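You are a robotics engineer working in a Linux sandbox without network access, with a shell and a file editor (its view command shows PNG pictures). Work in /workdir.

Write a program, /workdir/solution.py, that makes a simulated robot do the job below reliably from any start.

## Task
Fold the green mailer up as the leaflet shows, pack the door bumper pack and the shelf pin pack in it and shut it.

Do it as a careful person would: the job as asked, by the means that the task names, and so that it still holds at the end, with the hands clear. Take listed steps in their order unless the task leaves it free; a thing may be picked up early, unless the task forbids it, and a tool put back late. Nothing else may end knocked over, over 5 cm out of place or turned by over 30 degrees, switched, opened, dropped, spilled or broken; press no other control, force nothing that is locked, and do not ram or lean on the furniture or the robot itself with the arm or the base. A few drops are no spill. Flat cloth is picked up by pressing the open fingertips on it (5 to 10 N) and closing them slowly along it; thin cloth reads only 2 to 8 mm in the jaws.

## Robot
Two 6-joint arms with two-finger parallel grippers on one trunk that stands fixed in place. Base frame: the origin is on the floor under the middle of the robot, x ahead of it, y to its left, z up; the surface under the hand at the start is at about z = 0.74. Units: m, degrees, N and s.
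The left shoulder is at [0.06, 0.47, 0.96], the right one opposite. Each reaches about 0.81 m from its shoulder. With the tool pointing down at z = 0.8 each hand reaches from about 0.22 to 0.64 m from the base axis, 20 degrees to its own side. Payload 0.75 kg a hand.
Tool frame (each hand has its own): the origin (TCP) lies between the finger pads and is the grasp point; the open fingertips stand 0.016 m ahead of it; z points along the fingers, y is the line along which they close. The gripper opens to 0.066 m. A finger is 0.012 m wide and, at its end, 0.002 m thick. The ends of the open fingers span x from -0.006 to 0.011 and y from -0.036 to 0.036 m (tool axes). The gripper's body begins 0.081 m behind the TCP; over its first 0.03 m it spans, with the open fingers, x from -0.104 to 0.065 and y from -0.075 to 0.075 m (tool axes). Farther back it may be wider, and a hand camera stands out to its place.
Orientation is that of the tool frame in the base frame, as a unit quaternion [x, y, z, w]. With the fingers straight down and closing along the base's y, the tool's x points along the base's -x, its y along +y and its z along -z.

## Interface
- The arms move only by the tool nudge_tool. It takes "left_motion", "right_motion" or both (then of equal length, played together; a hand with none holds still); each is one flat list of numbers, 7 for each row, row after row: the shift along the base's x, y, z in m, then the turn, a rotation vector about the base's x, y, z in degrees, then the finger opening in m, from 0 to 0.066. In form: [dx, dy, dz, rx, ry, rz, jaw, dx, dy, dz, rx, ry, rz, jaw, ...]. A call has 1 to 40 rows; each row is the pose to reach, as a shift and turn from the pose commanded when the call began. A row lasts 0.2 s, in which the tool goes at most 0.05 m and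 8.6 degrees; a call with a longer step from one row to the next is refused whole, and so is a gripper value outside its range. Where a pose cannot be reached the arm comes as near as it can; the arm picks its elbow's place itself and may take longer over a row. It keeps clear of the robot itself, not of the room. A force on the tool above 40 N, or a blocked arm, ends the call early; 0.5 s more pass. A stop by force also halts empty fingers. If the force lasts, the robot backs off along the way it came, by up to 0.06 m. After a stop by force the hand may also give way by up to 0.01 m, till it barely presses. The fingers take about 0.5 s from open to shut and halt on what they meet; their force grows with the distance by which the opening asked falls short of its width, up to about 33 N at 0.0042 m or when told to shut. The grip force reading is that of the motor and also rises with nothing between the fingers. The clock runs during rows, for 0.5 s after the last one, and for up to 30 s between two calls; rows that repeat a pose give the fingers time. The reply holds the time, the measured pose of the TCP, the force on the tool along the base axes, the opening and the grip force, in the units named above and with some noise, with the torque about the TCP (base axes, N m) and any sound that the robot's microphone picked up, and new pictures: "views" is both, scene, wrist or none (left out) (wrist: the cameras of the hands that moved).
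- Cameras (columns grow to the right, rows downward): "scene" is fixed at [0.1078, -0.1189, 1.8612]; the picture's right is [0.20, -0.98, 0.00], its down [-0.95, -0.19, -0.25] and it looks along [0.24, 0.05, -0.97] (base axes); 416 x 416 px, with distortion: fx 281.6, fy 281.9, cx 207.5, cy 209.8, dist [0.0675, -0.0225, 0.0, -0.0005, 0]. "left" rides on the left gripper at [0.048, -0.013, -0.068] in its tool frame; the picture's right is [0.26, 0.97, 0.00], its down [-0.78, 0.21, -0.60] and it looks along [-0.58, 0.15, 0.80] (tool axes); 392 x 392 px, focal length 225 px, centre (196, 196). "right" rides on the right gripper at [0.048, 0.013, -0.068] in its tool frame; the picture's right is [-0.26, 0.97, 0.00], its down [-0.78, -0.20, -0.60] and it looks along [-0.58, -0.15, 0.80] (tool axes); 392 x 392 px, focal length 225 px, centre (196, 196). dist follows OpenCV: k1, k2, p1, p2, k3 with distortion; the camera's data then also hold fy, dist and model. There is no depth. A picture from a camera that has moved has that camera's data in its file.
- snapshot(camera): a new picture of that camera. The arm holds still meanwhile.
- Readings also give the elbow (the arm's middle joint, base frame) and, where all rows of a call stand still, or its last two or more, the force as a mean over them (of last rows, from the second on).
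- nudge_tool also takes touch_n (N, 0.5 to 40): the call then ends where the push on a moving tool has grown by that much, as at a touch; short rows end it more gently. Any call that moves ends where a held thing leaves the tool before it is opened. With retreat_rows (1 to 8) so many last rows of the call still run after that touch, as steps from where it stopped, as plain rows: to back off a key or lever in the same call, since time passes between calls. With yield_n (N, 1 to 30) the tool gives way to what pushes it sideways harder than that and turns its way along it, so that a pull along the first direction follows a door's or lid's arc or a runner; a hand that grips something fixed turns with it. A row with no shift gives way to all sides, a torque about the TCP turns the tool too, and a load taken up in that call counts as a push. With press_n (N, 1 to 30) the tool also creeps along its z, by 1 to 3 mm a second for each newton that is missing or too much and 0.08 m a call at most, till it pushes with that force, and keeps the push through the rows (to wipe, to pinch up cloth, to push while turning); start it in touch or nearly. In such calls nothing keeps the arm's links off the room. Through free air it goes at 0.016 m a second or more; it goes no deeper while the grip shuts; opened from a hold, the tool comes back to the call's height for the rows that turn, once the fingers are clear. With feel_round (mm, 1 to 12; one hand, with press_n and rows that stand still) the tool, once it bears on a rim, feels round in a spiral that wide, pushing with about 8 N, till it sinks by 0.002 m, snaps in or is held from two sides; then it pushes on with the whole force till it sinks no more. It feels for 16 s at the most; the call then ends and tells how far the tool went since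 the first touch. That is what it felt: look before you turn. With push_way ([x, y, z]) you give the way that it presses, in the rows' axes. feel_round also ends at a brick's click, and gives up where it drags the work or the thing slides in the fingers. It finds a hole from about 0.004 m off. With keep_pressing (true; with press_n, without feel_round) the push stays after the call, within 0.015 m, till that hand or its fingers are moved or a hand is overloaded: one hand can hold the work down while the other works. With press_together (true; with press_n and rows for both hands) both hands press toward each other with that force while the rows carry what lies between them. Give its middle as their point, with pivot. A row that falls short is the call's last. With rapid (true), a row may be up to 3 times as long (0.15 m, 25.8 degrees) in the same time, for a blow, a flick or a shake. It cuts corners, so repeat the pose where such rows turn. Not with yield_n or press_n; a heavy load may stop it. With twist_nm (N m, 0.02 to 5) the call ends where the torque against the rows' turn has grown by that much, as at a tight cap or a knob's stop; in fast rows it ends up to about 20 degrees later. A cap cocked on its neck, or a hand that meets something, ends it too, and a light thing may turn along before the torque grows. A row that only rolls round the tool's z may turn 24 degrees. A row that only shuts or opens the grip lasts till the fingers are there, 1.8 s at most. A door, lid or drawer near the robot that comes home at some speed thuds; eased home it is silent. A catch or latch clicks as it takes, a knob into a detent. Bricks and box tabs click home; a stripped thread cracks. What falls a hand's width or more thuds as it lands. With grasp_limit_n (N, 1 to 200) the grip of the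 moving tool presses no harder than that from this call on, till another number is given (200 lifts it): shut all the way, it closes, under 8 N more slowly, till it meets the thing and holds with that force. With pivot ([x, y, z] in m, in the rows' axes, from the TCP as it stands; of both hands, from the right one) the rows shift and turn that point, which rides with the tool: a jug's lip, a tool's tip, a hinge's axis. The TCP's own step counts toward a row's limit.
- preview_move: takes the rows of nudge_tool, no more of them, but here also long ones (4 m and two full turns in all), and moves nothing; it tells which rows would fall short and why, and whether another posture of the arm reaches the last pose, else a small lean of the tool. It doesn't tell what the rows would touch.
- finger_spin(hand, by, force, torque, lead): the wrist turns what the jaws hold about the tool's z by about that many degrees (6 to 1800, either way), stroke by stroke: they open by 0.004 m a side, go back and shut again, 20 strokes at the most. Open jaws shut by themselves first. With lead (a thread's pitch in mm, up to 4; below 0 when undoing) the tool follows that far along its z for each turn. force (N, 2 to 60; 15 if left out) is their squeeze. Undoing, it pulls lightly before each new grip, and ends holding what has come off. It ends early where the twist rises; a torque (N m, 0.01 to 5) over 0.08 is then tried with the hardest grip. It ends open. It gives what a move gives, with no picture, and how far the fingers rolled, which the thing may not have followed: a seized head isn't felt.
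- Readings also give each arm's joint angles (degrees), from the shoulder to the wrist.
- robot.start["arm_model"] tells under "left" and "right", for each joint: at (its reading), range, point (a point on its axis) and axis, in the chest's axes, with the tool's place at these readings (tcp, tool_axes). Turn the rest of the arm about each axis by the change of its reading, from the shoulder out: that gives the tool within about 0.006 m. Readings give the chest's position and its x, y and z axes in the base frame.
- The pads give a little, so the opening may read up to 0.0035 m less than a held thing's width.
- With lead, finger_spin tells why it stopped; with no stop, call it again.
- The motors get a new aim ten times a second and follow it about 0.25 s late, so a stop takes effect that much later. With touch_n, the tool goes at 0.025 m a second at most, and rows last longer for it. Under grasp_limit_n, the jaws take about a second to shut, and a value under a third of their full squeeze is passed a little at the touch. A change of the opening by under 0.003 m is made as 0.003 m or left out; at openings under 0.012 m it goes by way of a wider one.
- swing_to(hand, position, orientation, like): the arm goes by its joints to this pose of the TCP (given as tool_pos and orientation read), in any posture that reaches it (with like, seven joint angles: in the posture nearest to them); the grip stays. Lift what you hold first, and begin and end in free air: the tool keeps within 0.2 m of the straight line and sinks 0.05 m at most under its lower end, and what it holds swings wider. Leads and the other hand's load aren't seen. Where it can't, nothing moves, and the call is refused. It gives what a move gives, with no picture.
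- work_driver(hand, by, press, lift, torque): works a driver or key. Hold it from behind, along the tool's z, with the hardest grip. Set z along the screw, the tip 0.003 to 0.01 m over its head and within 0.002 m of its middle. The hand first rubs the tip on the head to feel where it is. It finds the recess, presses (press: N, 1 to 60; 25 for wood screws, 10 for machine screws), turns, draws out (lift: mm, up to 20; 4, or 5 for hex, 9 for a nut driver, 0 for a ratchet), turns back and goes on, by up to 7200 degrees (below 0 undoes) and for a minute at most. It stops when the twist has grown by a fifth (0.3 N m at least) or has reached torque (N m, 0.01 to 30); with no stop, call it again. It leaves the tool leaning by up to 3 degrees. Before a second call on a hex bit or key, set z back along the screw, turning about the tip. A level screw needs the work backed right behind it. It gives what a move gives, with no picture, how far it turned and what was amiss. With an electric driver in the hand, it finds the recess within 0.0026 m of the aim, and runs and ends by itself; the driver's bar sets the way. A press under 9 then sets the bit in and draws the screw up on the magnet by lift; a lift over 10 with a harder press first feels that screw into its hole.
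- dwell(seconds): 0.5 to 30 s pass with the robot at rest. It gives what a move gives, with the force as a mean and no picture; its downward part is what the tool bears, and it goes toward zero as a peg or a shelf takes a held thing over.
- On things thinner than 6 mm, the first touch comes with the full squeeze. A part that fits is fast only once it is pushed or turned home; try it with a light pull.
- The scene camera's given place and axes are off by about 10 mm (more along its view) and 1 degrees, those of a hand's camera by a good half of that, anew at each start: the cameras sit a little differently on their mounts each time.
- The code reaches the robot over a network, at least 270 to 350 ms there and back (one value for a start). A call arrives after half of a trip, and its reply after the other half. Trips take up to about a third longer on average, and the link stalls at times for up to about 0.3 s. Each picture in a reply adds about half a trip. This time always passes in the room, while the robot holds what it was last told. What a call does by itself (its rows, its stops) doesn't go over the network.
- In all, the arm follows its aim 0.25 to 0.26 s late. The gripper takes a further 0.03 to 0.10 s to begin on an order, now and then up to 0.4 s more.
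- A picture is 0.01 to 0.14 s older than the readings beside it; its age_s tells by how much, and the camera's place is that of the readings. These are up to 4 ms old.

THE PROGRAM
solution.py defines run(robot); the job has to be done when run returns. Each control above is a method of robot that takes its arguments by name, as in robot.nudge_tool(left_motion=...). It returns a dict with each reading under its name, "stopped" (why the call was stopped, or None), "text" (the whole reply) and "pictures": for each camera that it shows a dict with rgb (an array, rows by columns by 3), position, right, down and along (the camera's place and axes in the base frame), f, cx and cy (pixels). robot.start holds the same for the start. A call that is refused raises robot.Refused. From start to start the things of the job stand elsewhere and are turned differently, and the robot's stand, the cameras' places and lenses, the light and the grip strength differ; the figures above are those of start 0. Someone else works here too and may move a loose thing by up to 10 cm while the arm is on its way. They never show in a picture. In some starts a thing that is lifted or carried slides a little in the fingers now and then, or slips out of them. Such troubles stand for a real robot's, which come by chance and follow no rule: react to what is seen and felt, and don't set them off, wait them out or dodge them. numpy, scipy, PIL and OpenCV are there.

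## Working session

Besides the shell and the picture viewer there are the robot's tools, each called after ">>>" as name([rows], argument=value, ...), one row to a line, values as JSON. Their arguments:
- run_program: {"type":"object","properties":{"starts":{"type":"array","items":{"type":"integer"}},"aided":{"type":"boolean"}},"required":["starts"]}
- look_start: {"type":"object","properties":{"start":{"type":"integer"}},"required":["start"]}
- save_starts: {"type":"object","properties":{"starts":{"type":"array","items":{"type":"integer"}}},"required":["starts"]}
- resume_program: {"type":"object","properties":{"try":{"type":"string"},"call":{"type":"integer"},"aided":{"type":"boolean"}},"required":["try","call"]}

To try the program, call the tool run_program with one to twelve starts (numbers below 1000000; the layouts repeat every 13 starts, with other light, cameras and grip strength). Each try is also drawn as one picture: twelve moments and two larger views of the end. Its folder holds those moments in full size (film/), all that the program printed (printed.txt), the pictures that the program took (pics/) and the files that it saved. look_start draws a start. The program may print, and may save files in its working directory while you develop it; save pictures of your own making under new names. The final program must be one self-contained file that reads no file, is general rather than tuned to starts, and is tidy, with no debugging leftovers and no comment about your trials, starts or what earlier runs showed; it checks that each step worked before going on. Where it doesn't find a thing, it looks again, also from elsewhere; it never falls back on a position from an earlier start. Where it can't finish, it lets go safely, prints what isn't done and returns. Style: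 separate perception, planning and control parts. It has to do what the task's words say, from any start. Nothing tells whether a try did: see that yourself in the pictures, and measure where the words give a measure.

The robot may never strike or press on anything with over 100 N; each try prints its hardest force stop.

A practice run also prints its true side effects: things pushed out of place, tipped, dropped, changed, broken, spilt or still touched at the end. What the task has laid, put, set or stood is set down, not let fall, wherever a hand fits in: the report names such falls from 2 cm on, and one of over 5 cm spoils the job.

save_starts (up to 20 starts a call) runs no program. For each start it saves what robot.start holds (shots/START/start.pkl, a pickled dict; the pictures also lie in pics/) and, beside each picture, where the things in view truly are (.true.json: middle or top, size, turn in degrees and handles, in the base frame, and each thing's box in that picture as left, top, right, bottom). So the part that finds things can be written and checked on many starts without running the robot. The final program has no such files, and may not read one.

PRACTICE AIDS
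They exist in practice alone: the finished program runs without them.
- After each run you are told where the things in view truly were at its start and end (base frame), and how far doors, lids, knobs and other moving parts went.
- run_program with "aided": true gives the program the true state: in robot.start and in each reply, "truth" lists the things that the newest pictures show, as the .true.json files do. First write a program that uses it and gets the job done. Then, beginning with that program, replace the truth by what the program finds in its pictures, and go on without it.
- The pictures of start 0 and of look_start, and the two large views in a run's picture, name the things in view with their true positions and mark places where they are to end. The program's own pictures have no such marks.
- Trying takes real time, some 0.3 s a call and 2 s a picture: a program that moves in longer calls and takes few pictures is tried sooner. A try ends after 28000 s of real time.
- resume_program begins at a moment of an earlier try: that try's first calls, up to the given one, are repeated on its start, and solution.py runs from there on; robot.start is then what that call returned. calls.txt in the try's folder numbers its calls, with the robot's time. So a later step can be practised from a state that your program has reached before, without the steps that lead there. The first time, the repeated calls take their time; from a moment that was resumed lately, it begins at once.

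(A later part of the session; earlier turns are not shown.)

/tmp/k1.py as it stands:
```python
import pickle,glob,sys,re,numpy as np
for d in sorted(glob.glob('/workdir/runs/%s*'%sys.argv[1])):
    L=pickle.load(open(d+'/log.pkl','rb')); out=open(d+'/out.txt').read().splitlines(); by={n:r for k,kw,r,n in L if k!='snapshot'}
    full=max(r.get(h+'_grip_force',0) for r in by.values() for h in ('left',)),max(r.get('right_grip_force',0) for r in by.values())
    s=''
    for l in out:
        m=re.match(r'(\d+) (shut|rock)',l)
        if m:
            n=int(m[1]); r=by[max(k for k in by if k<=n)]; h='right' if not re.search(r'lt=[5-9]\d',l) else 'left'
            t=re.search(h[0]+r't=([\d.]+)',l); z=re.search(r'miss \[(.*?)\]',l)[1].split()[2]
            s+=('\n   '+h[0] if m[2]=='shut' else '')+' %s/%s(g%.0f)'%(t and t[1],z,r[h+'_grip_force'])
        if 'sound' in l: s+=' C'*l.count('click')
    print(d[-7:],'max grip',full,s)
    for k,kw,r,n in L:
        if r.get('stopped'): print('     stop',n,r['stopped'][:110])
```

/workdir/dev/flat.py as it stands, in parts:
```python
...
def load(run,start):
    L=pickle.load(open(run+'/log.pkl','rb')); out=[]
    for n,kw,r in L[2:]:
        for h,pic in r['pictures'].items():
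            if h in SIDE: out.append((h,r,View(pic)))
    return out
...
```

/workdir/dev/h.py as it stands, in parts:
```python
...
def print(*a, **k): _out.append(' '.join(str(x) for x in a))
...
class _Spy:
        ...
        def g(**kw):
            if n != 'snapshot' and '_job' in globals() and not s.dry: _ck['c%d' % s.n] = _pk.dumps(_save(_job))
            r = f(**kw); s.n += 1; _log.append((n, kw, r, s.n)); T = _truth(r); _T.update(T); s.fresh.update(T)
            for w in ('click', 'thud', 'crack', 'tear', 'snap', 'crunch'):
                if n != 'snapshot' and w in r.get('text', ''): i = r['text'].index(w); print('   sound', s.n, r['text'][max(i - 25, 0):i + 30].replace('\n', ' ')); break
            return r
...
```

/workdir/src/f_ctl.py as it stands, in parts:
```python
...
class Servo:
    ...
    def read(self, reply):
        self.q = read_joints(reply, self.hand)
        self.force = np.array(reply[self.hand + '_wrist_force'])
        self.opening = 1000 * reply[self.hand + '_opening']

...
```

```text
truly, at the end (base frame, m): green mailer right wall top middle [0.348, -0.102, 0.805], turned to 82.8 degrees (shut 90.0, open 0.0); green mailer left wall top middle [0.33, 0.098, 0.805], turned to 81.2 degrees (shut 90.0, open 0.0); green mailer left lid wing middle [0.331, 0.088, 0.779], turned to 92.9 degrees (shut 90.0, open 0.0); green mailer right lid wing middle [0.347, -0.093, 0.779], turned to 91.8 degrees (shut 90.0, open 0.0); green mailer left outer wall middle [0.33, 0.101, 0.773], turned to 89.6 degrees (shut 90.0, open 0.0); green mailer left inner wall middle [0.33, 0.094, 0.775], turned to 98.1 degrees (shut 90.0, open 0.0); green mailer right outer wall middle [0.348, -0.105, 0.773], turned to 89.6 degrees (shut 90.0, open 0.0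); green mailer right inner wall middle [0.348, -0.098, 0.774], turned to 96.5 degrees (shut 90.0, open 0.0); green mailer lid middle [0.34, -0.002, 0.802], turned to 91.3 degrees (shut 90.0, open 0.0); green mailer front wall middle [0.275, -0.008, 0.773], turned to 89.4 degrees (shut 90.0, open 0.0); green mailer tuck flap middle [0.278, -0.008, 0.772], turned to 88.2 degrees (shut 90.0, open 0.0); green mailer back wall middle [0.402, 0.003, 0.773], turned to 90.8 degrees (shut 90.0, open 0.0); mailer leaflet middle [0.674, -0.296, 0.873], turned -100.0 degrees
truly, parts that move: green mailer left inner wall turns from 90 (shut) to 0 (open) degrees: 0 at the start, 0 to 113.5 on the way, 98.1 at the end; green mailer left wall top turns from 90 (shut) to 0 (open) degrees: 0 at the start, 0 to 98.3 on the way, 81.2 at the end; green mailer left back ear turns from 90 (shut) to 0 (open) degrees: 0 at the start, -43.8 to 152.3 on the way, 89.6 at the end; green mailer left outer wall turns from 90 (shut) to 0 (open) degrees: 0 at the start, 0 to 90.4 on the way, 89.6 at the end; green mailer left lid wing turns from 90 (shut) to 0 (open) degrees: 0 at the start, -9.8 to 156.9 on the way, 92.9 at the end; green mailer right wall top turns from 90 (shut) to 0 (open) degrees: 0 at the start, -0.2 to 97.7 on the way, 82.8 at the end; green mailer right outer wall turns from 90 (shut) to 0 (open) degrees: 0 at the start, -1.1 to 91.7 on the way, 89.6 at the end; green mailer right inner wall turns from 90 (shut) to 0 (open) degrees: 0 at the start, 0 to 112.6 on the way, 96.5 at the end

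start 57: the program ran to its end; ended at 1575 s after 521 calls; force stops 1, the hardest at 40 N; side effects: none; picture: runs/061_start57/film.png
truly, at the start (base frame, m): green mailer middle [0.369, 0.166, 0.741], turned -81.0 degrees; door bumper pack middle [0.478, -0.191, 0.749], turned 8.0 degrees; green mailer inside top [0.373, 0.167, 0.743], turned -81.0 degrees; shelf pin pack middle [0.604, 0.399, 0.749], turned -91.0 degrees; green mailer right wall top middle [0.396, -0.001, 0.741], turned to 0.0 degrees (shut 90.0, open 0.0); green mailer right inner wall middle [0.401, -0.035, 0.741], turned to 0.0 degrees (shut 90.0, open 0.0); green mailer right outer wall middle [0.39, 0.033, 0.741], turned to 0.0 degrees (shut 90.0, open 0.0); green mailer left outer wall middle [0.347, 0.3, 0.741], turned to 0.0 degrees (shut 90.0, open 0.0); green mailer right front ear middle [0.296, 0.025, 0.741], turned to -0.0 degrees (shut 90.0, open 0.0); green mailer left wall top middle [0.342, 0.334, 0.741], turned to 0.0 degrees (shut 90.0, open 0.0); green mailer left back ear middle [0.442, 0.308, 0.741], turned to 0.0 degrees (shut 90.0, open 0.0); green mailer left inner wall middle [0.337, 0.368, 0.741], turned to 0.0 degrees (shut 90.0, open 0.0); green mailer left front ear middle [0.255, 0.279, 0.741], turned to -0.0 degrees (shut 90.0, open 0.0); green mailer back wall middle [0.463, 0.182, 0.741], turned to -0.0 degrees (shut 90.0, open 0.0); green mailer right back ear middle [0.482, 0.054, 0.741], turned to 0.0 degrees (shut 90.0, open 0.0); green mailer front wall middle [0.275, 0.151, 0.741], turned to 0.0 degrees (shut 90.0, open 0.0)
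truly, at the end (base frame, m): green mailer right wall top middle [0.354, -0.116, 0.805], turned to 79.9 degrees (shut 90.0, open 0.0); green mailer left wall top middle [0.344, 0.084, 0.805], turned to 81.1 degrees (shut 90.0, open 0.0); green mailer right lid wing middle [0.354, -0.107, 0.779], turned to 91.7 degrees (shut 90.0, open 0.0); green mailer right outer wall middle [0.354, -0.12, 0.773], turned to 89.6 degrees (shut 90.0, open 0.0); green mailer right inner wall middle [0.353, -0.113, 0.775], turned to 99.4 degrees (shut 90.0, open 0.0); green mailer left lid wing middle [0.345, 0.075, 0.779], turned to 92.1 degrees (shut 90.0, open 0.0); green mailer left outer wall middle [0.344, 0.087, 0.773], turned to 89.6 degrees (shut 90.0, open 0.0); green mailer left inner wall middle [0.345, 0.08, 0.775], turned to 98.2 degrees (shut 90.0, open 0.0); green mailer lid middle [0.35, -0.016, 0.802], turned to 91.5 degrees (shut 90.0, open 0.0); green mailer front wall middle [0.285, -0.019, 0.773], turned to 89.4 degrees (shut 90.0, open 0.0); green mailer tuck flap middle [0.288, -0.019, 0.772], turned to 88.1 degrees (shut 90.0, open 0.0); green mailer back wall middle [0.413, -0.013, 0.773], turned to 90.6 degrees (shut 90.0, open 0.0); mailer leaflet middle [0.704, -0.326, 0.873], turned -95.0 degrees
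truly, parts that move: green mailer right wall top turns from 90 (shut) to 0 (open) degrees: 0 at the start, -0.5 to 83.8 on the way, 79.9 at the end; green mailer right inner wall turns from 90 (shut) to 0 (open) degrees: 0 at the start, 0 to 113.2 on the way, 99.4 at the end; green mailer right outer wall turns from 90 (shut) to 0 (open) degrees: 0 at the start, -0.7 to 90.3 on the way, 89.6 at the end; green mailer left outer wall turns from 90 (shut) to 0 (open) degrees: 0 at the start, 0 to 90.5 on the way, 89.6 at the end; green mailer right front ear turns from 90 (shut) to 0 (open) degrees: -0 at the start, -56.8 to 156.8 on the way, 89.6 at the end; green mailer left wall top turns from 90 (shut) to 0 (open) degrees: 0 at the start, -0.4 to 98.3 on the way, 81.1 at the end; green mailer left back ear turns from 90 (shut) to 0 (open) degrees: 0 at the start, -38 to 149.6 on the way, 89.6 at the end; green mailer left inner wall turns from 90 (shut) to 0 (open) degrees: 0 at the start, 0 to 111.2 on the way, 98.2 at the end

start 58: the program ran to its end; ended at 1487 s after 473 calls; force stops 0; side effects: none; picture: runs/061_start58/film.png
truly, at the start (base frame, m): green mailer middle [0.291, -0.011, 0.741], turned -106.0 degrees; door bumper pack middle [0.417, -0.334, 0.749], turned 32.0 degrees; green mailer inside top [0.295, -0.012, 0.743], turned -106.0 degrees; shelf pin pack middle [0.58, 0.253, 0.749], turned -43.0 degrees; green mailer left wall top middle [0.337, 0.153, 0.741], turned to 0.0 degrees (shut 90.0, open 0.0); green mailer left outer wall middle [0.327, 0.119, 0.741], turned to 0.0 degrees (shut 90.0, open 0.0); green mailer left inner wall middle [0.346, 0.186, 0.741], turned to 0.0 degrees (shut 90.0, open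 0.0); green mailer left front ear middle [0.235, 0.138, 0.741], turned to -0.0 degrees (shut 90.0, open 0.0); green mailer right back ear middle [0.348, -0.16, 0.741], turned to 0.0 degrees (shut 90.0, open 0.0); green mailer left back ear middle [0.417, 0.088, 0.741], turned to 0.0 degrees (shut 90.0, open 0.0); green mailer right lid wing middle [0.444, -0.174, 0.741], turned to 0.0 degrees (shut 90.0, open 0.0); green mailer right wall top middle [0.246, -0.175, 0.741], turned to 0.0 degrees (shut 90.0, open 0.0); green mailer right outer wall middle [0.255, -0.141, 0.741], turned to 0.0 degrees (shut 90.0, open 0.0); green mailer right inner wall middle [0.237, -0.208, 0.741], turned to 0.0 degrees (shut 90.0, open 0.0); green mailer front wall middle [0.199, 0.014, 0.741], turned to 0.0 degrees (shut 90.0, open 0.0); green mailer back wall middle [0.383, -0.037, 0.741], turned to -0.0 degrees (shut 90.0, open 0.0)
truly, at the end (base frame, m): green mailer right wall top middle [0.344, -0.101, 0.805], turned to 83.9 degrees (shut 90.0, open 0.0); green mailer left wall top middle [0.331, 0.099, 0.805], turned to 83.6 degrees (shut 90.0, open 0.0); green mailer left lid wing middle [0.331, 0.09, 0.779], turned to 92.1 degrees (shut 90.0, open 0.0); green mailer right lid wing middle [0.343, -0.092, 0.779], turned to 93.4 degrees (shut 90.0, open 0.0); green mailer left outer wall middle [0.331, 0.102, 0.773], turned to 89.6 degrees (shut 90.0, open 0.0); green mailer right outer wall middle [0.344, -0.105, 0.773], turned to 89.6 degrees (shut 90.0, open 0.0); green mailer left inner wall middle [0.331, 0.095, 0.774], turned to 95.7 degrees (shut 90.0, open 0.0); green mailer right inner wall middle [0.344, -0.098, 0.774], turned to 95.5 degrees (shut 90.0, open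 0.0); green mailer lid middle [0.338, -0.001, 0.802], turned to 91.0 degrees (shut 90.0, open 0.0); green mailer front wall middle [0.273, -0.006, 0.773], turned to 89.3 degrees (shut 90.0, open 0.0); green mailer tuck flap middle [0.276, -0.005, 0.772], turned to 88.6 degrees (shut 90.0, open 0.0); green mailer back wall middle [0.401, 0.003, 0.773], turned to 91.1 degrees (shut 90.0, open 0.0); mailer leaflet middle [0.625, -0.415, 0.873], turned -93.0 degrees
truly, parts that move: green mailer left wall top turns from 90 (shut) to 0 (open) degrees: 0 at the start, 0 to 99.3 on the way, 83.6 at the end; green mailer left outer wall turns from 90 (shut) to 0 (open) degrees: 0 at the start, 0 to 91.1 on the way, 89.6 at the end; green mailer left inner wall turns from 90 (shut) to 0 (open) degrees: 0 at the start, 0 to 115.4 on the way, 95.7 at the end; green mailer left front ear turns from 90 (shut) to 0 (open) degrees: -0 at the start, -51.1 to 151.9 on the way, 89.6 at the end; green mailer right back ear turns from 90 (shut) to 0 (open) degrees: 0 at the start, -61.3 to 150.1 on the way, 89.6 at the end; green mailer left back ear turns from 90 (shut) to 0 (open) degrees: 0 at the start, -61.3 to 151 on the way, 89.6 at the end; green mailer right lid wing turns from 90 (shut) to 0 (open) degrees: 0 at the start, 0 to 157.9 on the way, 93.4 at the end; green mailer right wall top turns from 90 (shut) to 0 (open) degrees: 0 at the start, -0.1 to 98 on the way, 83.9 at the end

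start 59: the program ran to its end; ended at 1497 s after 500 calls; force stops 1, the hardest at 43 N; side effects: none; picture: runs/061_start59/film.png
truly, at the start (base frame, m): green mailer middle [0.292, 0.019, 0.741], turned -62.0 degrees; door bumper pack middle [0.235, -0.256, 0.749], turned -99.0 degrees; green mailer inside top [0.296, 0.021, 0.743], turned -62.0 degrees; shelf pin pack middle [0.267, 0.354, 0.749], turned -77.0 degrees; green mailer left lid wing middle [0.407, 0.21, 0.741], turned to 0.0 degrees (shut 90.0, open 0.0); green mailer left back ear middle [0.316, 0.176, 0.741], turned to 0.0 degrees (shut 90.0, open 0.0); green mailer lid middle [0.46, 0.107, 0.741], turned to 0.0 degrees (shut 90.0, open 0.0); green mailer back wall middle [0.377, 0.063, 0.741], turned to -0.0 degrees (shut 90.0, open 0.0); green mailer right front ear middle [0.269, -0.139, 0.741], turned to -0.0 degrees (shut 90.0, open 0.0); green mailer right outer wall middle [0.355, -0.101, 0.741], turned to 0.0 degrees (shut 90.0, open 0.0); green mailer left outer wall middle [0.229, 0.138, 0.741], turned to 0.0 degrees (shut 90.0, open 0.0); green mailer front wall middle [0.208, -0.026, 0.741], turned to 0.0 degrees (shut 90.0, open 0.0); green mailer left wall top middle [0.213, 0.169, 0.741], turned to 0.0 degrees (shut 90.0, open 0.0); green mailer right wall top middle [0.371, -0.132, 0.741], turned to 0.0 degrees (shut 90.0, open 0.0); green mailer left inner wall middle [0.197, 0.199, 0.741], turned to 0.0 degrees (shut 90.0, open 0.0); green mailer tuck flap middle [0.54, 0.149, 0.741], turned to -0.0 degrees (shut 90.0, open 0.0)
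truly, at the end (base frame, m): green mailer right wall top middle [0.368, -0.109, 0.805], turned to 82.7 degrees (shut 90.0, open 0.0); green mailer left wall top middle [0.357, 0.091, 0.805], turned to 82.8 degrees (shut 90.0, open 0.0); green mailer right lid wing middle [0.368, -0.101, 0.779], turned to 89.1 degrees (shut 90.0, open 0.0); green mailer left lid wing middle [0.357, 0.082, 0.779], turned to 92.3 degrees (shut 90.0, open 0.0); green mailer right outer wall middle [0.368, -0.112, 0.773], turned to 89.6 degrees (shut 90.0, open 0.0); green mailer right inner wall middle [0.368, -0.105, 0.774], turned to 96.6 degrees (shut 90.0, open 0.0); green mailer left outer wall middle [0.357, 0.095, 0.773], turned to 89.6 degrees (shut 90.0, open 0.0); green mailer left inner wall middle [0.357, 0.087, 0.774], turned to 96.5 degrees (shut 90.0, open 0.0); green mailer lid middle [0.363, -0.009, 0.802], turned to 91.1 degrees (shut 90.0, open 0.0); green mailer front wall middle [0.298, -0.012, 0.773], turned to 89.4 degrees (shut 90.0, open 0.0); green mailer tuck flap middle [0.301, -0.012, 0.772], turned to 88.5 degrees (shut 90.0, open 0.0); green mailer back wall middle [0.426, -0.005, 0.773], turned to 91.0 degrees (shut 90.0, open 0.0); mailer leaflet middle [0.621, -0.447, 0.873], turned -71.0 degrees
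truly, parts that move: green mailer left lid wing turns from 90 (shut) to 0 (open) degrees: 0 at the start, -11.4 to 158.8 on the way, 92.3 at the end; green mailer left back ear turns from 90 (shut) to 0 (open) degrees: 0 at the start, -50.4 to 153.1 on the way, 89.6 at the end; green mailer lid turns from 90 (shut) to 0 (open) degrees: 0 at the start, -64.5 to 91.1 on the way, 91.1 at the end; green mailer back wall turns from 90 (shut) to 0 (open) degrees: -0 at the start, -0 to 107.1 on the way, 91 at the end; green mailer right front ear turns from 90 (shut) to 0 (open) degrees: -0 at the start, -44.1 to 155.9 on the way, 89.6 at the end; green mailer right outer wall turns from 90 (shut) to 0 (open) degrees: 0 at the start, -0.4 to 90.8 on the way, 89.6 at the end; green mailer left outer wall turns from 90 (shut) to 0 (open) degrees: 0 at the start, 0 to 90.4 on the way, 89.6 at the end; green mailer front wall turns from 90 (shut) to 0 (open) degrees: 0 at the start, 0 to 150.8 on the way, 89.4 at the end

start 60: the program ran to its end; ended at 1457 s after 460 calls; force stops 0; side effects: none; picture: runs/061_start60/film.png
truly, at the start (base frame, m): green mailer middle [0.278, -0.066, 0.741], turned -101.0 degrees; door bumper pack middle [0.35, -0.409, 0.749], turned -67.0 degrees; green mailer inside top [0.282, -0.067, 0.743], turned -101.0 degrees; shelf pin pack middle [0.407, 0.286, 0.749], turned 27.0 degrees; green mailer right back ear middle [0.345, -0.211, 0.741], turned to 0.0 degrees (shut 90.0, open 0.0); green mailer left outer wall middle [0.305, 0.066, 0.741], turned to 0.0 degrees (shut 90.0, open 0.0); green mailer left back ear middle [0.396, 0.041, 0.741], turned to 0.0 degrees (shut 90.0, open 0.0); green mailer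 left wall top middle [0.312, 0.1, 0.741], turned to 0.0 degrees (shut 90.0, open 0.0); green mailer right lid wing middle [0.442, -0.217, 0.741], turned to 0.0 degrees (shut 90.0, open 0.0); green mailer left inner wall middle [0.318, 0.134, 0.741], turned to 0.0 degrees (shut 90.0, open 0.0); green mailer right outer wall middle [0.251, -0.198, 0.741], turned to 0.0 degrees (shut 90.0, open 0.0); green mailer back wall middle [0.372, -0.085, 0.741], turned to -0.0 degrees (shut 90.0, open 0.0); green mailer right wall top middle [0.244, -0.233, 0.741], turned to 0.0 degrees (shut 90.0, open 0.0); green mailer right inner wall middle [0.237, -0.266, 0.741], turned to 0.0 degrees (shut 90.0, open 0.0); green mailer left front ear middle [0.211, 0.079, 0.741], turned to -0.0 degrees (shut 90.0, open 0.0); green mailer lid middle [0.464, -0.104, 0.741], turned to -0.0 degrees (shut 90.0, open 0.0)
truly, at the end (base frame, m): green mailer right wall top middle [0.364, -0.109, 0.805], turned to 82.4 degrees (shut 90.0, open 0.0); green mailer left wall top middle [0.347, 0.091, 0.805], turned to 82.4 degrees (shut 90.0, open 0.0); green mailer right lid wing middle [0.363, -0.101, 0.779], turned to 89.1 degrees (shut 90.0, open 0.0); green mailer left lid wing middle [0.348, 0.082, 0.779], turned to 91.7 degrees (shut 90.0, open 0.0); green mailer right outer wall middle [0.364, -0.112, 0.773], turned to 89.6 degrees (shut 90.0, open 0.0); green mailer right inner wall middle [0.364, -0.105, 0.774], turned to 96.9 degrees (shut 90.0, open 0.0); green mailer left outer wall middle [0.347, 0.094, 0.773], turned to 89.6 degrees (shut 90.0, open 0.0); green mailer left inner wall middle [0.347, 0.087, 0.774], turned to 96.9 degrees (shut 90.0, open 0.0); green mailer lid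 middle [0.356, -0.009, 0.802], turned to 91.1 degrees (shut 90.0, open 0.0); green mailer front wall middle [0.291, -0.015, 0.773], turned to 89.3 degrees (shut 90.0, open 0.0); green mailer tuck flap middle [0.294, -0.014, 0.772], turned to 88.5 degrees (shut 90.0, open 0.0); green mailer back wall middle [0.419, -0.004, 0.773], turned to 91.0 degrees (shut 90.0, open 0.0)
truly, parts that move: green mailer right back ear turns from 90 (shut) to 0 (open) degrees: 0 at the start, -38.3 to 152.6 on the way, 89.6 at the end; green mailer left outer wall turns from 90 (shut) to 0 (open) degrees: 0 at the start, 0 to 90.4 on the way, 89.6 at the end; green mailer left back ear turns from 90 (shut) to 0 (open) degrees: 0 at the start, -38.3 to 148.9 on the way, 89.6 at the end; green mailer left wall top turns from 90 (shut) to 0 (open) degrees: 0 at the start, -0.6 to 98.1 on the way, 82.4 at the end; green mailer right lid wing turns from 90 (shut) to 0 (open) degrees: 0 at the start, 0 to 155.3 on the way, 89.1 at the end; green mailer left inner wall turns from 90 (shut) to 0 (open) degrees: 0 at the start, 0 to 115.4 on the way, 96.9 at the end; green mailer right outer wall turns from 90 (shut) to 0 (open) degrees: 0 at the start, -0.6 to 90.8 on the way, 89.6 at the end; green mailer back wall turns from 90 (shut) to 0 (open) degrees: -0 at the start, -0 to 104.6 on the way, 91 at the end

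start 61: the program ran to its end; ended at 1473 s after 479 calls; force stops 0; side effects: none; picture: runs/061_start61/film.png
truly, at the start (base frame, m): green mailer middle [0.32, 0.009, 0.741], turned -112.0 degrees; door bumper pack middle [0.571, -0.246, 0.749], turned -29.0 degrees; green mailer inside top [0.324, 0.008, 0.743], turned -112.0 degrees; shelf pin pack middle [0.293, 0.286, 0.749], turned 86.0 degrees; green mailer left outer wall middle [0.371, 0.134, 0.741], turned to 0.0 degrees (shut 90.0, open 0.0); green mailer left front ear middle [0.281, 0.164, 0.741], turned to -0.0 degrees (shut 90.0, open 0.0); green mailer left wall top middle [0.384, 0.167, 0.741], turned to 0.0 degrees (shut 90.0, open 0.0); green mailer left inner wall middle [0.397, 0.198, 0.741], turned to 0.0 degrees (shut 90.0, open 0.0); green mailer front wall middle [0.232, 0.045, 0.741], turned to 0.0 degrees (shut 90.0, open 0.0); green mailer left back ear middle [0.456, 0.093, 0.741], turned to 0.0 degrees (shut 90.0, open 0.0); green mailer right back ear middle [0.359, -0.145, 0.741], turned to 0.0 degrees (shut 90.0, open 0.0); green mailer back wall middle [0.409, -0.027, 0.741], turned to -0.0 degrees (shut 90.0, open 0.0); green mailer right outer wall middle [0.27, -0.116, 0.741], turned to 0.0 degrees (shut 90.0, open 0.0); green mailer right wall top middle [0.256, -0.148, 0.741], turned to 0.0 degrees (shut 90.0, open 0.0); green mailer right inner wall middle [0.244, -0.18, 0.741], turned to 0.0 degrees (shut 90.0, open 0.0); green mailer right lid wing middle [0.454, -0.17, 0.741], turned to 0.0 degrees (shut 90.0, open 0.0)
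truly, at the end (base frame, m): green mailer right wall top middle [0.36, -0.109, 0.805], turned to 82.0 degrees (shut 90.0, open 0.0); green mailer left wall top middle [0.344, 0.09, 0.805], turned to 80.3 degrees (shut 90.0, open 0.0); green mailer left lid wing middle [0.345, 0.081, 0.779], turned to 91.9 degrees (shut 90.0, open 0.0); green mailer right lid wing middle [0.359, -0.1, 0.779], turned to 92.7 degrees (shut 90.0, open 0.0); green mailer left outer wall middle [0.344, 0.094, 0.773], turned to 89.6 degrees (shut 90.0, open 0.0); green mailer right outer wall middle [0.36, -0.113, 0.773], turned to 89.6 degrees (shut 90.0, open 0.0); green mailer left inner wall middle [0.344, 0.087, 0.775], turned to 99.0 degrees (shut 90.0, open 0.0); green mailer right inner wall middle [0.359, -0.106, 0.774], turned to 97.3 degrees (shut 90.0, open 0.0); green mailer lid middle [0.352, -0.009, 0.802], turned to 91.0 degrees (shut 90.0, open 0.0); green mailer front wall middle [0.288, -0.015, 0.773], turned to 89.2 degrees (shut 90.0, open 0.0); green mailer tuck flap middle [0.291, -0.014, 0.772], turned to 88.6 degrees (shut 90.0, open 0.0); green mailer back wall middle [0.415, -0.004, 0.773], turned to 91.2 degrees (shut 90.0, open 0.0)
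truly, parts that move: green mailer left outer wall turns from 90 (shut) to 0 (open) degrees: 0 at the start, 0 to 90.4 on the way, 89.6 at the end; green mailer left front ear turns from 90 (shut) to 0 (open) degrees: -0 at the start, -47.8 to 152.8 on the way, 89.6 at the end; green mailer left wall top turns from 90 (shut) to 0 (open) degrees: 0 at the start, -0.1 to 98.1 on the way, 80.3 at the end; green mailer left inner wall turns from 90 (shut) to 0 (open) degrees: 0 at the start, 0 to 114.2 on the way, 99 at the end; green mailer front wall turns from 90 (shut) to 0 (open) degrees: 0 at the start, 0 to 151.8 on the way, 89.2 at the end; green mailer left back ear turns from 90 (shut) to 0 (open) degrees: 0 at the start, -48.1 to 151.5 on the way, 89.6 at the end; green mailer right back ear turns from 90 (shut) to 0 (open) degrees: 0 at the start, -48.1 to 150.3 on the way, 89.6 at the end; green mailer back wall turns from 90 (shut) to 0 (open) degrees: -0 at the start, -0 to 104.8 on the way, 91.2 at the end

start 62: the program ran to its end; ended at 1591 s after 525 calls; force stops 1, the hardest at 40 N; side effects: none; picture: runs/061_start62/film.png
truly, at the start (base frame, m): green mailer middle [0.31, 0.055, 0.741], turned -121.0 degrees; door bumper pack middle [0.472, -0.249, 0.749], turned 162.0 degrees; green mailer inside top [0.313, 0.053, 0.743], turned -121.0 degrees; shelf pin pack middle [0.41, 0.408, 0.749], turned 9.0 degrees; green mailer right back ear middle [0.325, -0.103, 0.741], turned to 0.0 degrees (shut 90.0, open 0.0); green mailer left inner wall middle [0.414, 0.231, 0.741], turned to 0.0 degrees (shut 90.0, open 0.0); green mailer left wall top middle [0.397, 0.201, 0.741], turned to 0.0 degrees (shut 90.0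, open 0.0); green mailer right lid wing middle [0.415, -0.141, 0.741], turned to 0.0 degrees (shut 90.0, open 0.0); green mailer left outer wall middle [0.379, 0.171, 0.741], turned to 0.0 degrees (shut 90.0, open 0.0); green mailer left front ear middle [0.294, 0.214, 0.741], turned to -0.0 degrees (shut 90.0, open 0.0); green mailer right outer wall middle [0.241, -0.061, 0.741], turned to 0.0 degrees (shut 90.0, open 0.0); green mailer right wall top middle [0.223, -0.091, 0.741], turned to 0.0 degrees (shut 90.0, open 0.0); green mailer back wall middle [0.392, 0.006, 0.741], turned to -0.0 degrees (shut 90.0, open 0.0); green mailer right inner wall middle [0.206, -0.12, 0.741], turned to 0.0 degrees (shut 90.0, open 0.0); green mailer lid middle [0.473, -0.041, 0.741], turned to -0.0 degrees (shut 90.0, open 0.0); green mailer left back ear middle [0.457, 0.118, 0.741], turned to 0.0 degrees (shut 90.0, open 0.0)
truly, at the end (base frame, m): green mailer right wall top middle [0.37, -0.111, 0.805], turned to 82.0 degrees (shut 90.0, open 0.0); green mailer left wall top middle [0.362, 0.089, 0.805], turned to 80.5 degrees (shut 90.0, open 0.0); green mailer right lid wing middle [0.369, -0.102, 0.779], turned to 90.9 degrees (shut 90.0, open 0.0); green mailer left lid wing middle [0.362, 0.082, 0.779], turned to 89.1 degrees (shut 90.0, open 0.0); green mailer right outer wall middle [0.37, -0.114, 0.773], turned to 89.6 degrees (shut 90.0, open 0.0); green mailer right inner wall middle [0.37, -0.107, 0.774], turned to 97.3 degrees (shut 90.0, open 0.0); green mailer left outer wall middle [0.362, 0.093, 0.773], turned to 89.6 degrees (shut 90.0, open 0.0); green mailer left inner wall middle [0.362, 0.086, 0.775], turned to 98.8 degrees (shut 90.0, open 0.0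); green mailer lid middle [0.366, -0.011, 0.802], turned to 91.0 degrees (shut 90.0, open 0.0); green mailer front wall middle [0.301, -0.013, 0.773], turned to 89.3 degrees (shut 90.0, open 0.0); green mailer tuck flap middle [0.304, -0.013, 0.772], turned to 88.6 degrees (shut 90.0, open 0.0); green mailer back wall middle [0.429, -0.008, 0.773], turned to 91.1 degrees (shut 90.0, open 0.0); mailer leaflet middle [0.755, -0.314, 0.873], turned -91.0 degrees
truly, parts that move: green mailer right back ear turns from 90 (shut) to 0 (open) degrees: 0 at the start, -39.1 to 153.7 on the way, 89.6 at the end; green mailer left inner wall turns from 90 (shut) to 0 (open) degrees: 0 at the start, 0 to 112.3 on the way, 98.8 at the end; green mailer left wall top turns from 90 (shut) to 0 (open) degrees: 0 at the start, -0.1 to 99.2 on the way, 80.5 at the end; green mailer right lid wing turns from 90 (shut) to 0 (open) degrees: 0 at the start, 0 to 155.4 on the way, 90.9 at the end; green mailer left outer wall turns from 90 (shut) to 0 (open) degrees: 0 at the start, 0 to 91.5 on the way, 89.6 at the end; green mailer left front ear turns from 90 (shut) to 0 (open) degrees: -0 at the start, -38.5 to 150.5 on the way, 89.6 at the end; green mailer right outer wall turns from 90 (shut) to 0 (open) degrees: 0 at the start, -0.9 to 91.9 on the way, 89.6 at the end; green mailer right wall top turns from 90 (shut) to 0 (open) degrees: 0 at the start, -0.2 to 99.4 on the way, 82 at the end
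```

```bash
cd /workdir; cat /tmp/k2.py; python3 /tmp/k2.py $(cd runs; ls -d 061_*) | cut -c1-170; for s in 51 52 53 57; do python3 /tmp/k1.py 061_start$s | head -1; done
```

```text
import pickle,glob,sys,re,numpy as np
for d in sum((sorted(glob.glob('/workdir/runs/%s*'%a)) for a in sys.argv[1:]),[]):
    out=open(d+'/out.txt').read().splitlines(); s=''; st=0
    for l in out:
        if l.startswith('== step'): st=int(l.split()[2])
        if st not in (7,8): continue
        h='r' if st==7 else 'l'; g=lambda k:(re.search(r' %s%s=([-\d.]+)'%(h,k),l) or [0,'?'])[1]
        if re.match(r'\d+ over',l): s+='\n    %s over o%s t%s i%s fe%s be%s %s back%s:'%(h,g('o'),g('t'),g('i'),g('fe'),g('be'),re.sub(' +',' ',l.split('|')[1]),(re.search(r'back=(\d+)',l) or [0,'?'])[1])
        if re.match(r'\d+ (shut|rock|seat|push)',l): s+=' '+g('t')
        if 'sound' in l: s+=' C'*l.count('click')
    print(d[-11:],s)
061_start51 
    r over o88.8 t75.2 i79.6 fe93 be90  miss [1. 2.9 2.8] F [ 6.9 -2.8 3.5] op 31.4 back91: 62.3 69.4 70.5
    r over o88.4 t59 i99.1 fe90 be90  miss [0.1 0.8 1.4] F [ 5.3 -2.8 2.8] op 29.4 back?: 61.8 68.6 68.2
    r over o88.2 t55 i100.8 fe90 be90  miss [-1. 1.4 1.3] F [ 4.6 -2.2 2.2] op 31.4 back?: 61.7 68.8 70.8
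    r over o88.5 t60 i99.3 fe90 be90  miss [-1.2 0.4 -0.5] F [-0.3 0.5 0.9] op 31.1 back?: 62.0 69.4 70.0
061_start52 
    r over o90.0 t87.0 i69.0 fe90 be90  miss [-1. -1.6 1.3] F [ 3.1 -1.8 2.2] op 31.2 back91: 67.0 C C 79.8
    l over o90.4 t98.6 i58 fe90 be90  miss [0.5 2.9 1. ] F [-3.8 -2.8 3. ] op 29.3 back91: 67.3 C C
061_start53 
    r over o88.3 t77.5 i79.3 fe? be90  miss [-1.3 -0.7 2. ] F [ 2.5 -2.2 1.6] op 31.2 back91: 61.7 77.5 77.9
    r over o88.2 t61.6 i95.1 fe? be89  miss [-0.5 1.3 2. ] F [ 3. -1.6 1.7] op 31.2 back89: 61.3 75.8 75.9
    r over o88.4 t61.2 i97.1 fe? be90  miss [-1.1 0.9 1.8] F [ 2. -1.6 0.7] op 30.9 back90: 61.4 75.7 77.3
    r over o89.8 t72.6 i106.4 fe? be90  miss [ 2.3 0.5 -2.8] F [ 0.1 -0.7 1.5] op 30.0 back90: 64.1 76.7 75.2
061_start54 
    r over o89.2 t88.4 i68.6 fe? be90  miss [-0.7 -0.4 1.6] F [ 5. -1.6 3. ] op 30.2 back91: 68.2 C C 80.8
    l over o89.8 t98.2 i56 fe90 be90  miss [0. 2.7 2.3] F [-3.1 -1.9 3.3] op 30.9 back91: 69.5 C C
061_start55 
    r over o89.8 t98.4 i54 fe91 be90  miss [0.9 2.4 4.3] F [ 5.8 -3.6 4.1] op 31.5 back91: 74.5 C C 80.8
    l over o89.0 t98.0 i56 fe90 be90  miss [0.7 2.4 3.5] F [-2.4 -2.4 4.2] op 31.5 back91: 65.6 73.1 C C 81.6
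061_start56 
    r over o89.0 t97.7 i58 fe90 be90  miss [0.4 0.4 1. ] F [ 4.6 -2.5 1. ] op 30.7 back91: 67.4 C C 80.2
    l over o89.9 t98.2 i57 fe90 be90  miss [-1. 1.8 2.7] F [-3.1 -1.6 4.1] op 30.0 back91: 66.4 79.7 C C 81.5
061_start57 
    r over o88.5 t83.8 i72.4 fe90 be90  miss [-1.4 -0.3 2.6] F [ 2.2 -1.4 1.6] op 31.6 back?: 66.8 78.4 C C 80.2
    l over o89.2 t98.1 i58 fe90 be90  miss [0.5 2. 0.9] F [-1.7 -2. 2.2] op 29.8 back91: 68.8 C C 80.2
061_start58 
    r over o89.1 t97.8 i57 fe? be90  miss [0.5 2.8 3.8] F [ 4.5 -1.8 3.7] op 30.2 back91: 62.6 C C 80.7
    l over o90.4 t98.8 i56 fe90 be90  miss [-0.3 3.2 2.9] F [-3. -1.5 3.8] op 29.7 back91: 64.5 C C 81.1
061_start59 
    r over o90.4 t99.3 i53 fe90 be90  miss [-0.4 2.1 4.8] F [ 4. -1.7 3.1] op 31.4 back?: 64.0 C C
    l over o90.4 t99.1 i56 fe90 be90  miss [0.8 2.1 2.4] F [-4.8 -1.8 3. ] op 30.4 back?: 63.2 C C 80.9
061_start60 
    r over o89.6 t98.3 i56 fe? be90  miss [-1.1 1. 2.5] F [ 2.7 -2. 2.3] op 31.3 back91: 62.0 C C
    l over o89.0 t98.0 i56 fe90 be90  miss [0.8 0.5 2.9] F [-2.3 -2.4 2.6] op 30.6 back91: 64.4 C C 80.6
061_start61 
    r over o90.4 t99.1 i54 fe90 be90  miss [-0. 2.1 4.5] F [ 5.2 -3. 3.2] op 30.7 back?: 65.3 78.3 C C 80.5
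    l over o89.1 t98.0 i57 fe90 be90  miss [0.3 1.9 2.9] F [-2.3 -1.6 3.4] op 30.2 back?: 65.7 C C
061_start62 
    r over o90.4 t99.3 i55 fe90 be90  miss [-0.6 1. 3.5] F [ 5.1 -2.5 4.1] op 30.2 back91: 67.4 C C
    l over o90.1 t98.5 i55 fe90 be90  miss [3.1 1.2 2.4] F [-0.4 -1.3 1.9] op 31.4 back?: 67.7 C C
start51 max grip (22.4, 22.4) 
start52 max grip (31.5, 30.8) 
start53 max grip (32.4, 31.4) 
start57 max grip (26.7, 26.5) 
```

```bash
cd /workdir; python3 dev/o.py 061_start53 7 7 n=16 w=200;  python3 dev/o.py 061_start51 7 7 n=9 w=200; grep -h "Backing\|inner wall is" runs/061_*/out.txt | cut -c1-200 | sort | uniq -c
```

```text
# 061_start53
== 7 c257
272 S2 @368 80 -91.7 front=92 back=82 lid=-34 lfe=88 lbe=88 lo=48 lt=8 li=9 lw=11 rfe=94 rbe=89 ro=47 rt=8 ri=11 | mf0.03 e-2.1 1.4 0.3
282 up @371 78 -92.1 front=91 back=83 lid=-35 lfe=89 lbe=88 lo=48 lt=2 rfe=94 rbe=89 ro=87.5 rt=75.5 ri=53 | miss [ 0.4 -0.9 -0.9] F [ 1.6 -0.8 2.8] op 45.9
291 over @371 81 -92.1 back=91 lbe=90 li=16 lw=8 rt=77.5 ri=79.3 | miss [-1.3 -0.7 2 ] F [ 2.5 -2.2 1.6] op 31.2
294 shut @371 81 -91.8 back=87 lbe=84 ro=90.3 rt=61.7 ri=118.0 | miss [-0.8 0.4 -0.1] F [-5.6 2.7 -1.8] op 8.1
297 rock -5 @370 79 -91.8 lo=45 rt=77.5 ri=102.8 | miss [ 0.8 -1.1 -6.3] F [-5 2.8 21.2] op 9.0
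299 rock 5 @369 79 -91.8 | miss [ 1.8 -2.7 -9.9] F [-3 2.2 22.2] op 9.0
307 S2 @372 101 -93.8 back=79 lbe=83 lo=41 rfe=91 ro=52 rt=54 ri=59 | mf0.04 e-1.9 1.5 0.2 lbe+5 lw+4
317 S2 @363 81 -90.8 lbe=78 rbe=86 rt=51 ri=61.5 | mf0.03 e-2.0 1.1 0.2
326 S2 @361 82 -89.7 front=89 back=83 lo=38 | mf0.04 e-2.3 1.3 0.4 lw+4
336 up @363 81 -90.1 back=83 lid=-33 lbe=81 lo=38 ro=85.3 rt=50 ri=82.5 | miss [ 1.6 1.1 -2.6] F [ 3.6 -2 1.5] op 45.6
345 over @362 82 -89.3 back=89 lbe=84 lo=32 ro=88.2 rt=61.6 ri=95.1 | miss [-0.5 1.3 2 ] F [ 3 -1.6 1.7] op 31.2
348 shut @360 84 -89.7 lo=38 ro=90.3 ri=118.4 | miss [-1.7 -1 -1.2] F [-6.5 2.7 -0.7] op 8.1
...
450 S2 @363 83 -88.5 back=83 | mf0.04 e-2.0 1.1 0.3 lw+4 rbe-8
1852, in run < 1251, in <lambda> < 1594, in side < 1267, in achieve <run_path>.Trouble: it did not work in 4 tries
# 061_start51
== 7 c313
328 S2 @364 80 -90.2 front=91 back=81 lid=-33 lfe=89 lbe=87 lo=47 lt=2 li=2 lw=11 rfe=93 rbe=89 ro=46 rt=9 ri=10 | mf0.02 e0.4 0.4 -0.0
338 up @364 80 -90.0 front=91 back=82 lfe=88 lbe=88 lo=48 rfe=93 rbe=91 ro=88.6 rt=74.2 ri=51 | miss [ 0.2 -0.1 -0.5] F [ 2.7 -1.9 2.4] op 46.5
347 over @364 80 -89.8 back=91 lw=7 ri=79.6 | miss [1 2.9 2.8] F [ 6.9 -2.8 3.5] op 31.4
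350 shut @362 82 -90.5 rfe=90 ro=90.3 rt=62.3 ri=117.4 | miss [ 0.5 0.5 -0.6] F [-5.8 3.7 -1.9] op 8.1
353 rock -5 @360 80 -90.5 rt=69.4 ri=110.7 | miss [ 2 -2.6 -8.8] F [-5.8 3.8 20.3] op 8.7
...
522 S2 @363 103 -90.6 lbe=80 ri=58 | mf0.02 e0.1 0.1 0.1 lw+4 rbe-4
1852, in run < 1251, in <lambda> < 1594, in side < 1267, in achieve <run_path>.Trouble: it did not work in 4 tries
      1 Backing off, as a move was cut short: stopped in row 3 (right hand): the force on the tool passed its limit at 40 N (the readings are from after the stop); the commanded pose is now the measured one
      1 Backing off, as a move was cut short: stopped in row 5 (left hand): the force on the tool passed its limit at 43 N (the readings are from after the stop); the commanded pose is now the measured one
      1 Backing off, as a move was refused: row 1 steps farther than a row can; nothing moved
      2 Backing off, as the left inner does not come off the table
      2 Backing off, as the right inner does not come off the table
      2 Backing off, as the shelf pin pack is not between the fingers
```

```bash
cd /workdir; cat > /tmp/k3.py <<'EOF'
import pickle,glob,sys,numpy as np
for d in sum((sorted(glob.glob('/workdir/runs/%s*'%a)) for a in sys.argv[1:]),[]):
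    L=pickle.load(open(d+'/log.pkl','rb')); out=open(d+'/out.txt').read().splitlines()
    ns=[(int(l.split()[0]),l.split()[1]) for l in out if len(l.split())>1 and l.split()[1] in('up','over')]
    ns=ns[:2]+ns[-2:]
    s=d[-7:]
    for i,(n,tag) in enumerate(ns):
        T={}
        for e in L:
            if e[3] in(n-1,n):
                for t in e[2].get('truth') or []: T[t['name'].replace('green mailer ','')]=t
        h='right' if i<2 else 'left'; g=lambda k:'%5s'%T.get(k,{}).get('now','?')
        s+=' |%s o%s t%s i%s B%s F%s be%s fe%s'%(tag[0],g(h+' outer wall'),g(h+' wall top'),g(h+' inner wall'),g('back wall'),g('front wall'),g(h+' back ear'),g(h+' front ear')) if i<2 else ' |t%s i%s'%(g(h+' wall top'),g(h+' inner wall'))
    print(s)
EOF
python3 /tmp/k3.py 061; python3 dev/pics.py 061_start53 281 282 290 291 c=4 s=0.9; cp v/m.png v/m1.png;  python3 dev/pics.py 061_start53 291 z=1 s=2 2>&1 | tail -1; sed -n 1,30p dev/pics.py
```

```text
start51 |u o 88.6 t 74.2 i 51.1 B 82.1 F 91.3 be 91.2 fe 93.4 |o o 88.8 t 75.2 i 79.6 B 91.3 F    ? be 89.5 fe 93.4 |t  0.8 i    ? |t  0.8 i  0.9
start52 |u o 88.0 t 78.5 i 48.9 B 83.5 F 91.3 be 89.5 fe 93.4 |o o 90.0 t 87.0 i 69.0 B 91.2 F 91.2 be 90.1 fe 90.1 |t 99.4 i 22.5 |t 98.6 i 57.7
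start53 |u o 87.5 t 75.5 i 52.6 B 82.8 F 91.3 be 89.4 fe 94.1 |o o 88.3 t 77.5 i 79.3 B 91.2 F 91.2 be 89.5 fe    ? |t  1.3 i    ? |t  1.3 i 15.3
start54 |u o 87.3 t 74.6 i 53.7 B 82.4 F 91.3 be 89.1 fe 94.3 |o o 89.2 t 88.4 i 68.6 B 91.2 F 91.2 be 89.6 fe    ? |t 94.3 i 30.4 |t 98.2 i 56.1
start55 |u o 90.1 t 81.2 i 44.4 B 84.1 F 89.0 be 89.7 fe 90.8 |o o 89.8 t 98.4 i 53.6 B 91.2 F    ? be 89.6 fe 90.8 |t 95.5 i 29.3 |t 98.0 i 55.9
start56 |u o 88.2 t 88.0 i 40.1 B 84.2 F 91.2 be 89.3 fe 94.8 |o o 89.0 t 97.7 i 58.4 B 91.2 F 91.1 be 89.6 fe 90.1 |t 90.6 i 34.0 |t 98.2 i 57.0
start57 |u o 87.4 t 76.9 i 50.5 B 82.7 F 91.3 be 89.1 fe 92.5 |o o 88.5 t 83.8 i 72.4 B    ? F 91.2 be 89.5 fe 89.6 |t 92.6 i 32.5 |t 98.1 i 58.5
start58 |u o 89.1 t 94.2 i 30.9 B 86.2 F 91.1 be 89.5 fe 92.7 |o o 89.1 t 97.8 i 56.7 B 91.2 F 91.1 be 89.6 fe    ? |t 99.3 i 21.6 |t 98.8 i 56.5
start59 |u o 90.4 t 99.0 i 22.0 B 86.0 F 90.1 be 90.0 fe 91.8 |o o 90.4 t 99.3 i 53.3 B    ? F 90.1 be 90.0 fe 90.0 |t 92.8 i 32.5 |t 99.1 i 56.2
start60 |u o 90.1 t 98.5 i 23.4 B 85.9 F 89.5 be 89.7 fe 91.7 |o o 89.6 t 98.3 i 55.5 B 90.7 F 89.5 be 89.6 fe    ? |t 89.8 i 32.5 |t 98.0 i 56.5
start61 |u o 90.3 t 98.4 i 23.7 B 85.9 F 90.7 be 89.9 fe 92.0 |o o 90.4 t 99.1 i 53.9 B    ? F 90.7 be 90.0 fe 90.1 |t 89.9 i 33.9 |t 98.0 i 57.2
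start62 |u o 90.3 t 97.1 i 26.3 B 85.7 F 89.6 be 89.9 fe 91.3 |o o 90.4 t 99.3 i 54.9 B 91.2 F    ? be 90.0 fe 90.0 |t 99.0 i 22.0 |t 98.5 i 55.4
# pics.py RUN n[:cam] ... [s=scale] [c=cols] [z=half width of the crop round the fingertips]
import sys
exec(open('/workdir/dev/chk.py').read())
run=glob.glob('/workdir/runs/%s*'%sys.argv[1])[0]; L=pickle.load(open(run+'/log.pkl','rb')); o=dict(a.split('=') for a in sys.argv[2:] if '=' in a); ims=[]
for a in sys.argv[2:]:
    if '=' in a: continue
    for n,kw,r,i in L:
        if i==int(a):
            for h,p in r['pictures'].items():
                im=p['rgb'][...,::-1]; im=im if h=='scene' else im[::-1,::-1]; z=int(o.get('z',0))
                if h=='scene': im=im[110:290,110:290] if 'full' not in o else im
                elif z: im=im[196-z:196+z,196-z:196+z]
                im=cv2.resize(im,(392,392),interpolation=cv2.INTER_CUBIC); cv2.putText(im,'%d %s'%(i,h),(3,14),0,.5,(0,0,255),1); ims.append(im)
sheet(ims,int(o.get('c',min(4,len(ims)))),float(o.get('s',.8)))
```

View /workdir/v/m1.png

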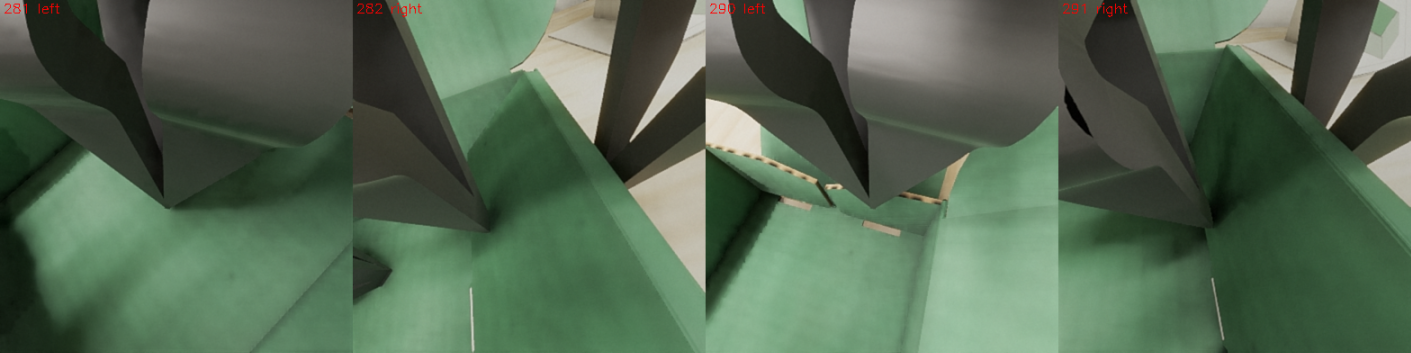

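```bash
cd /workdir; for s in 51 52 53 54 55 56 57 58 59 60 61 62; do python3 /tmp/k1.py 061_start$s | head -1; done | tr '\n' ' '; echo; for f in runs/061_*/out.txt; do awk -v f=${f:9:7} '/^== step/{st=$3} /Backing/{print f, "step", st, prev; print "      ", substr($0,1,110)} {prev=substr($0,1,150)}' $f; done; grep -h " lid -\?[0-9]" runs/061_*/out.txt | sed 's/@.*lid=/lid=/; s/ l[a-z]*=.*|/ |/' | cut -c1-120
```

```text
start51 max grip (22.4, 22.4)  start52 max grip (31.5, 30.8)  start53 max grip (32.4, 31.4)  start54 max grip (24.5, 24.2)  start55 max grip (28.7, 27.9)  start56 max grip (26.6, 26.2)  start57 max grip (26.7, 26.5)  start58 max grip (33.6, 31.4)  start59 max grip (33.9, 33.2)  start60 max grip (33.7, 33.1)  start61 max grip (34.0, 32.5)  start62 max grip (30.4, 29.7)  
start51 step 6 253 S1 @365 80 -91.4 front=84 back=72 lid=-33 lfe=90 lbe=87 li=6 lw=10 rfe=94 rbe=89 | mf0.01 e2.2 1.9 -1.0 lo-5 li+5
       Backing off, as the left inner does not come off the table
start51 step 7 355 rock 5 @360 79 -90.5 back=91 lfe=88 lbe=88 lo=47 lw=8 rfe=90 rbe=90 ro=90.3 rt=70.5 ri=109.6  | miss [ 3.7 -4.1 -8.8] F [-1.2  0.9 25.7] op 8.7
       Backing off, as a move was cut short: stopped in row 3 (right hand): the force on the tool passed its limit at
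start52 step 6 284 S1 @365 79 -89.2 front=84 back=74 lid=-35 lfe=92 lbe=86 lo=48 lt=2 li=2 lw=8 rfe=93 rbe=90 | mf0.02 e2.3 -3.3 1.6 ro-4 ri-6
       Backing off, as the right inner does not come off the table
start52 step 11 470 PACK shelf true [341. 451. 749.] -180.0 0 seen (array([342., 451.]), 0)
       Backing off, as the shelf pin pack is not between the fingers
start56 step 6 276 S1 @366 77 -89.5 front=83 back=74 lid=-36 lfe=92 lbe=89 lo=46 lt=9 li=9 lw=7 rfe=95 rbe=90 | mf0.02 e-1.7 -2.8 1.8 lt+7 li-6 rt-4 ri-4
       Backing off, as the right inner does not come off the table
start57 step 3 79 S1 @415 88 -77.2  | mf0.01 e-0.1 1.8 -0.2 
       Backing off, as a move was refused: row 1 steps farther than a row can; nothing moved
start57 step 11    sound 433  [0.0, 0.0, 1.0]] heard: thud stops so far: 1, the hard
       Backing off, as the shelf pin pack is not between the fingers
start59 step 11 410 PACK shelf true [341. 448. 749.] 0.0 0 seen (array([339., 450.]), 0)
       Backing off, as a move was cut short: stopped in row 5 (left hand): the force on the tool passed its limit at 
start62 step 6 249 S1 @365 83 -92.1 front=83 back=73 lid=-34 lfe=89 lbe=88 lw=11 rfe=92 rbe=91 | mf0.01 e5.5 2.1 -1.2 lo-4 lw+4
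       Backing off, as the left inner does not come off the table
552 lid -2.2 | miss [-7.1  7.7  0.3] F [-7.3 -0.8 14.6] op 64.6
452 lid -1.7 | miss [-4.3  6.8  1.6] F [-8.1 -1.4 16.1] op 66.0
456 lid -0.5 | miss [-3.1  7.6  4.5] F [-5.9 -1.  14.1] op 65.9
525 lid -0.5 | miss [-1.7  6.3  4.8] F [-8.3 -3.2 19.9] op 65.9
512 lid -1.3 | miss [-2.6  4.9  2.5] F [-6.  -1.7 17. ] op 66.0
465 lid -1.5 | miss [-4.9  9.5  2. ] F [-3.8  0.6 15. ] op 66.1
492 lid -0.2 | miss [-2.8 10.1  5.4] F [-5.5 -0.4 17.7] op 65.0
452 lid -2.3 | miss [-4.9  7.3  0.2] F [-5.9  0.2 13.9] op 64.8
471 lid -2.2 | miss [-5.4  7.4 -0. ] F [-5.4 -0.8 13.1] op 66.0
517 lid -2.6 | miss [-6.   6.4 -0.9] F [-6.1 -0.3 12.4] op 64.8
```

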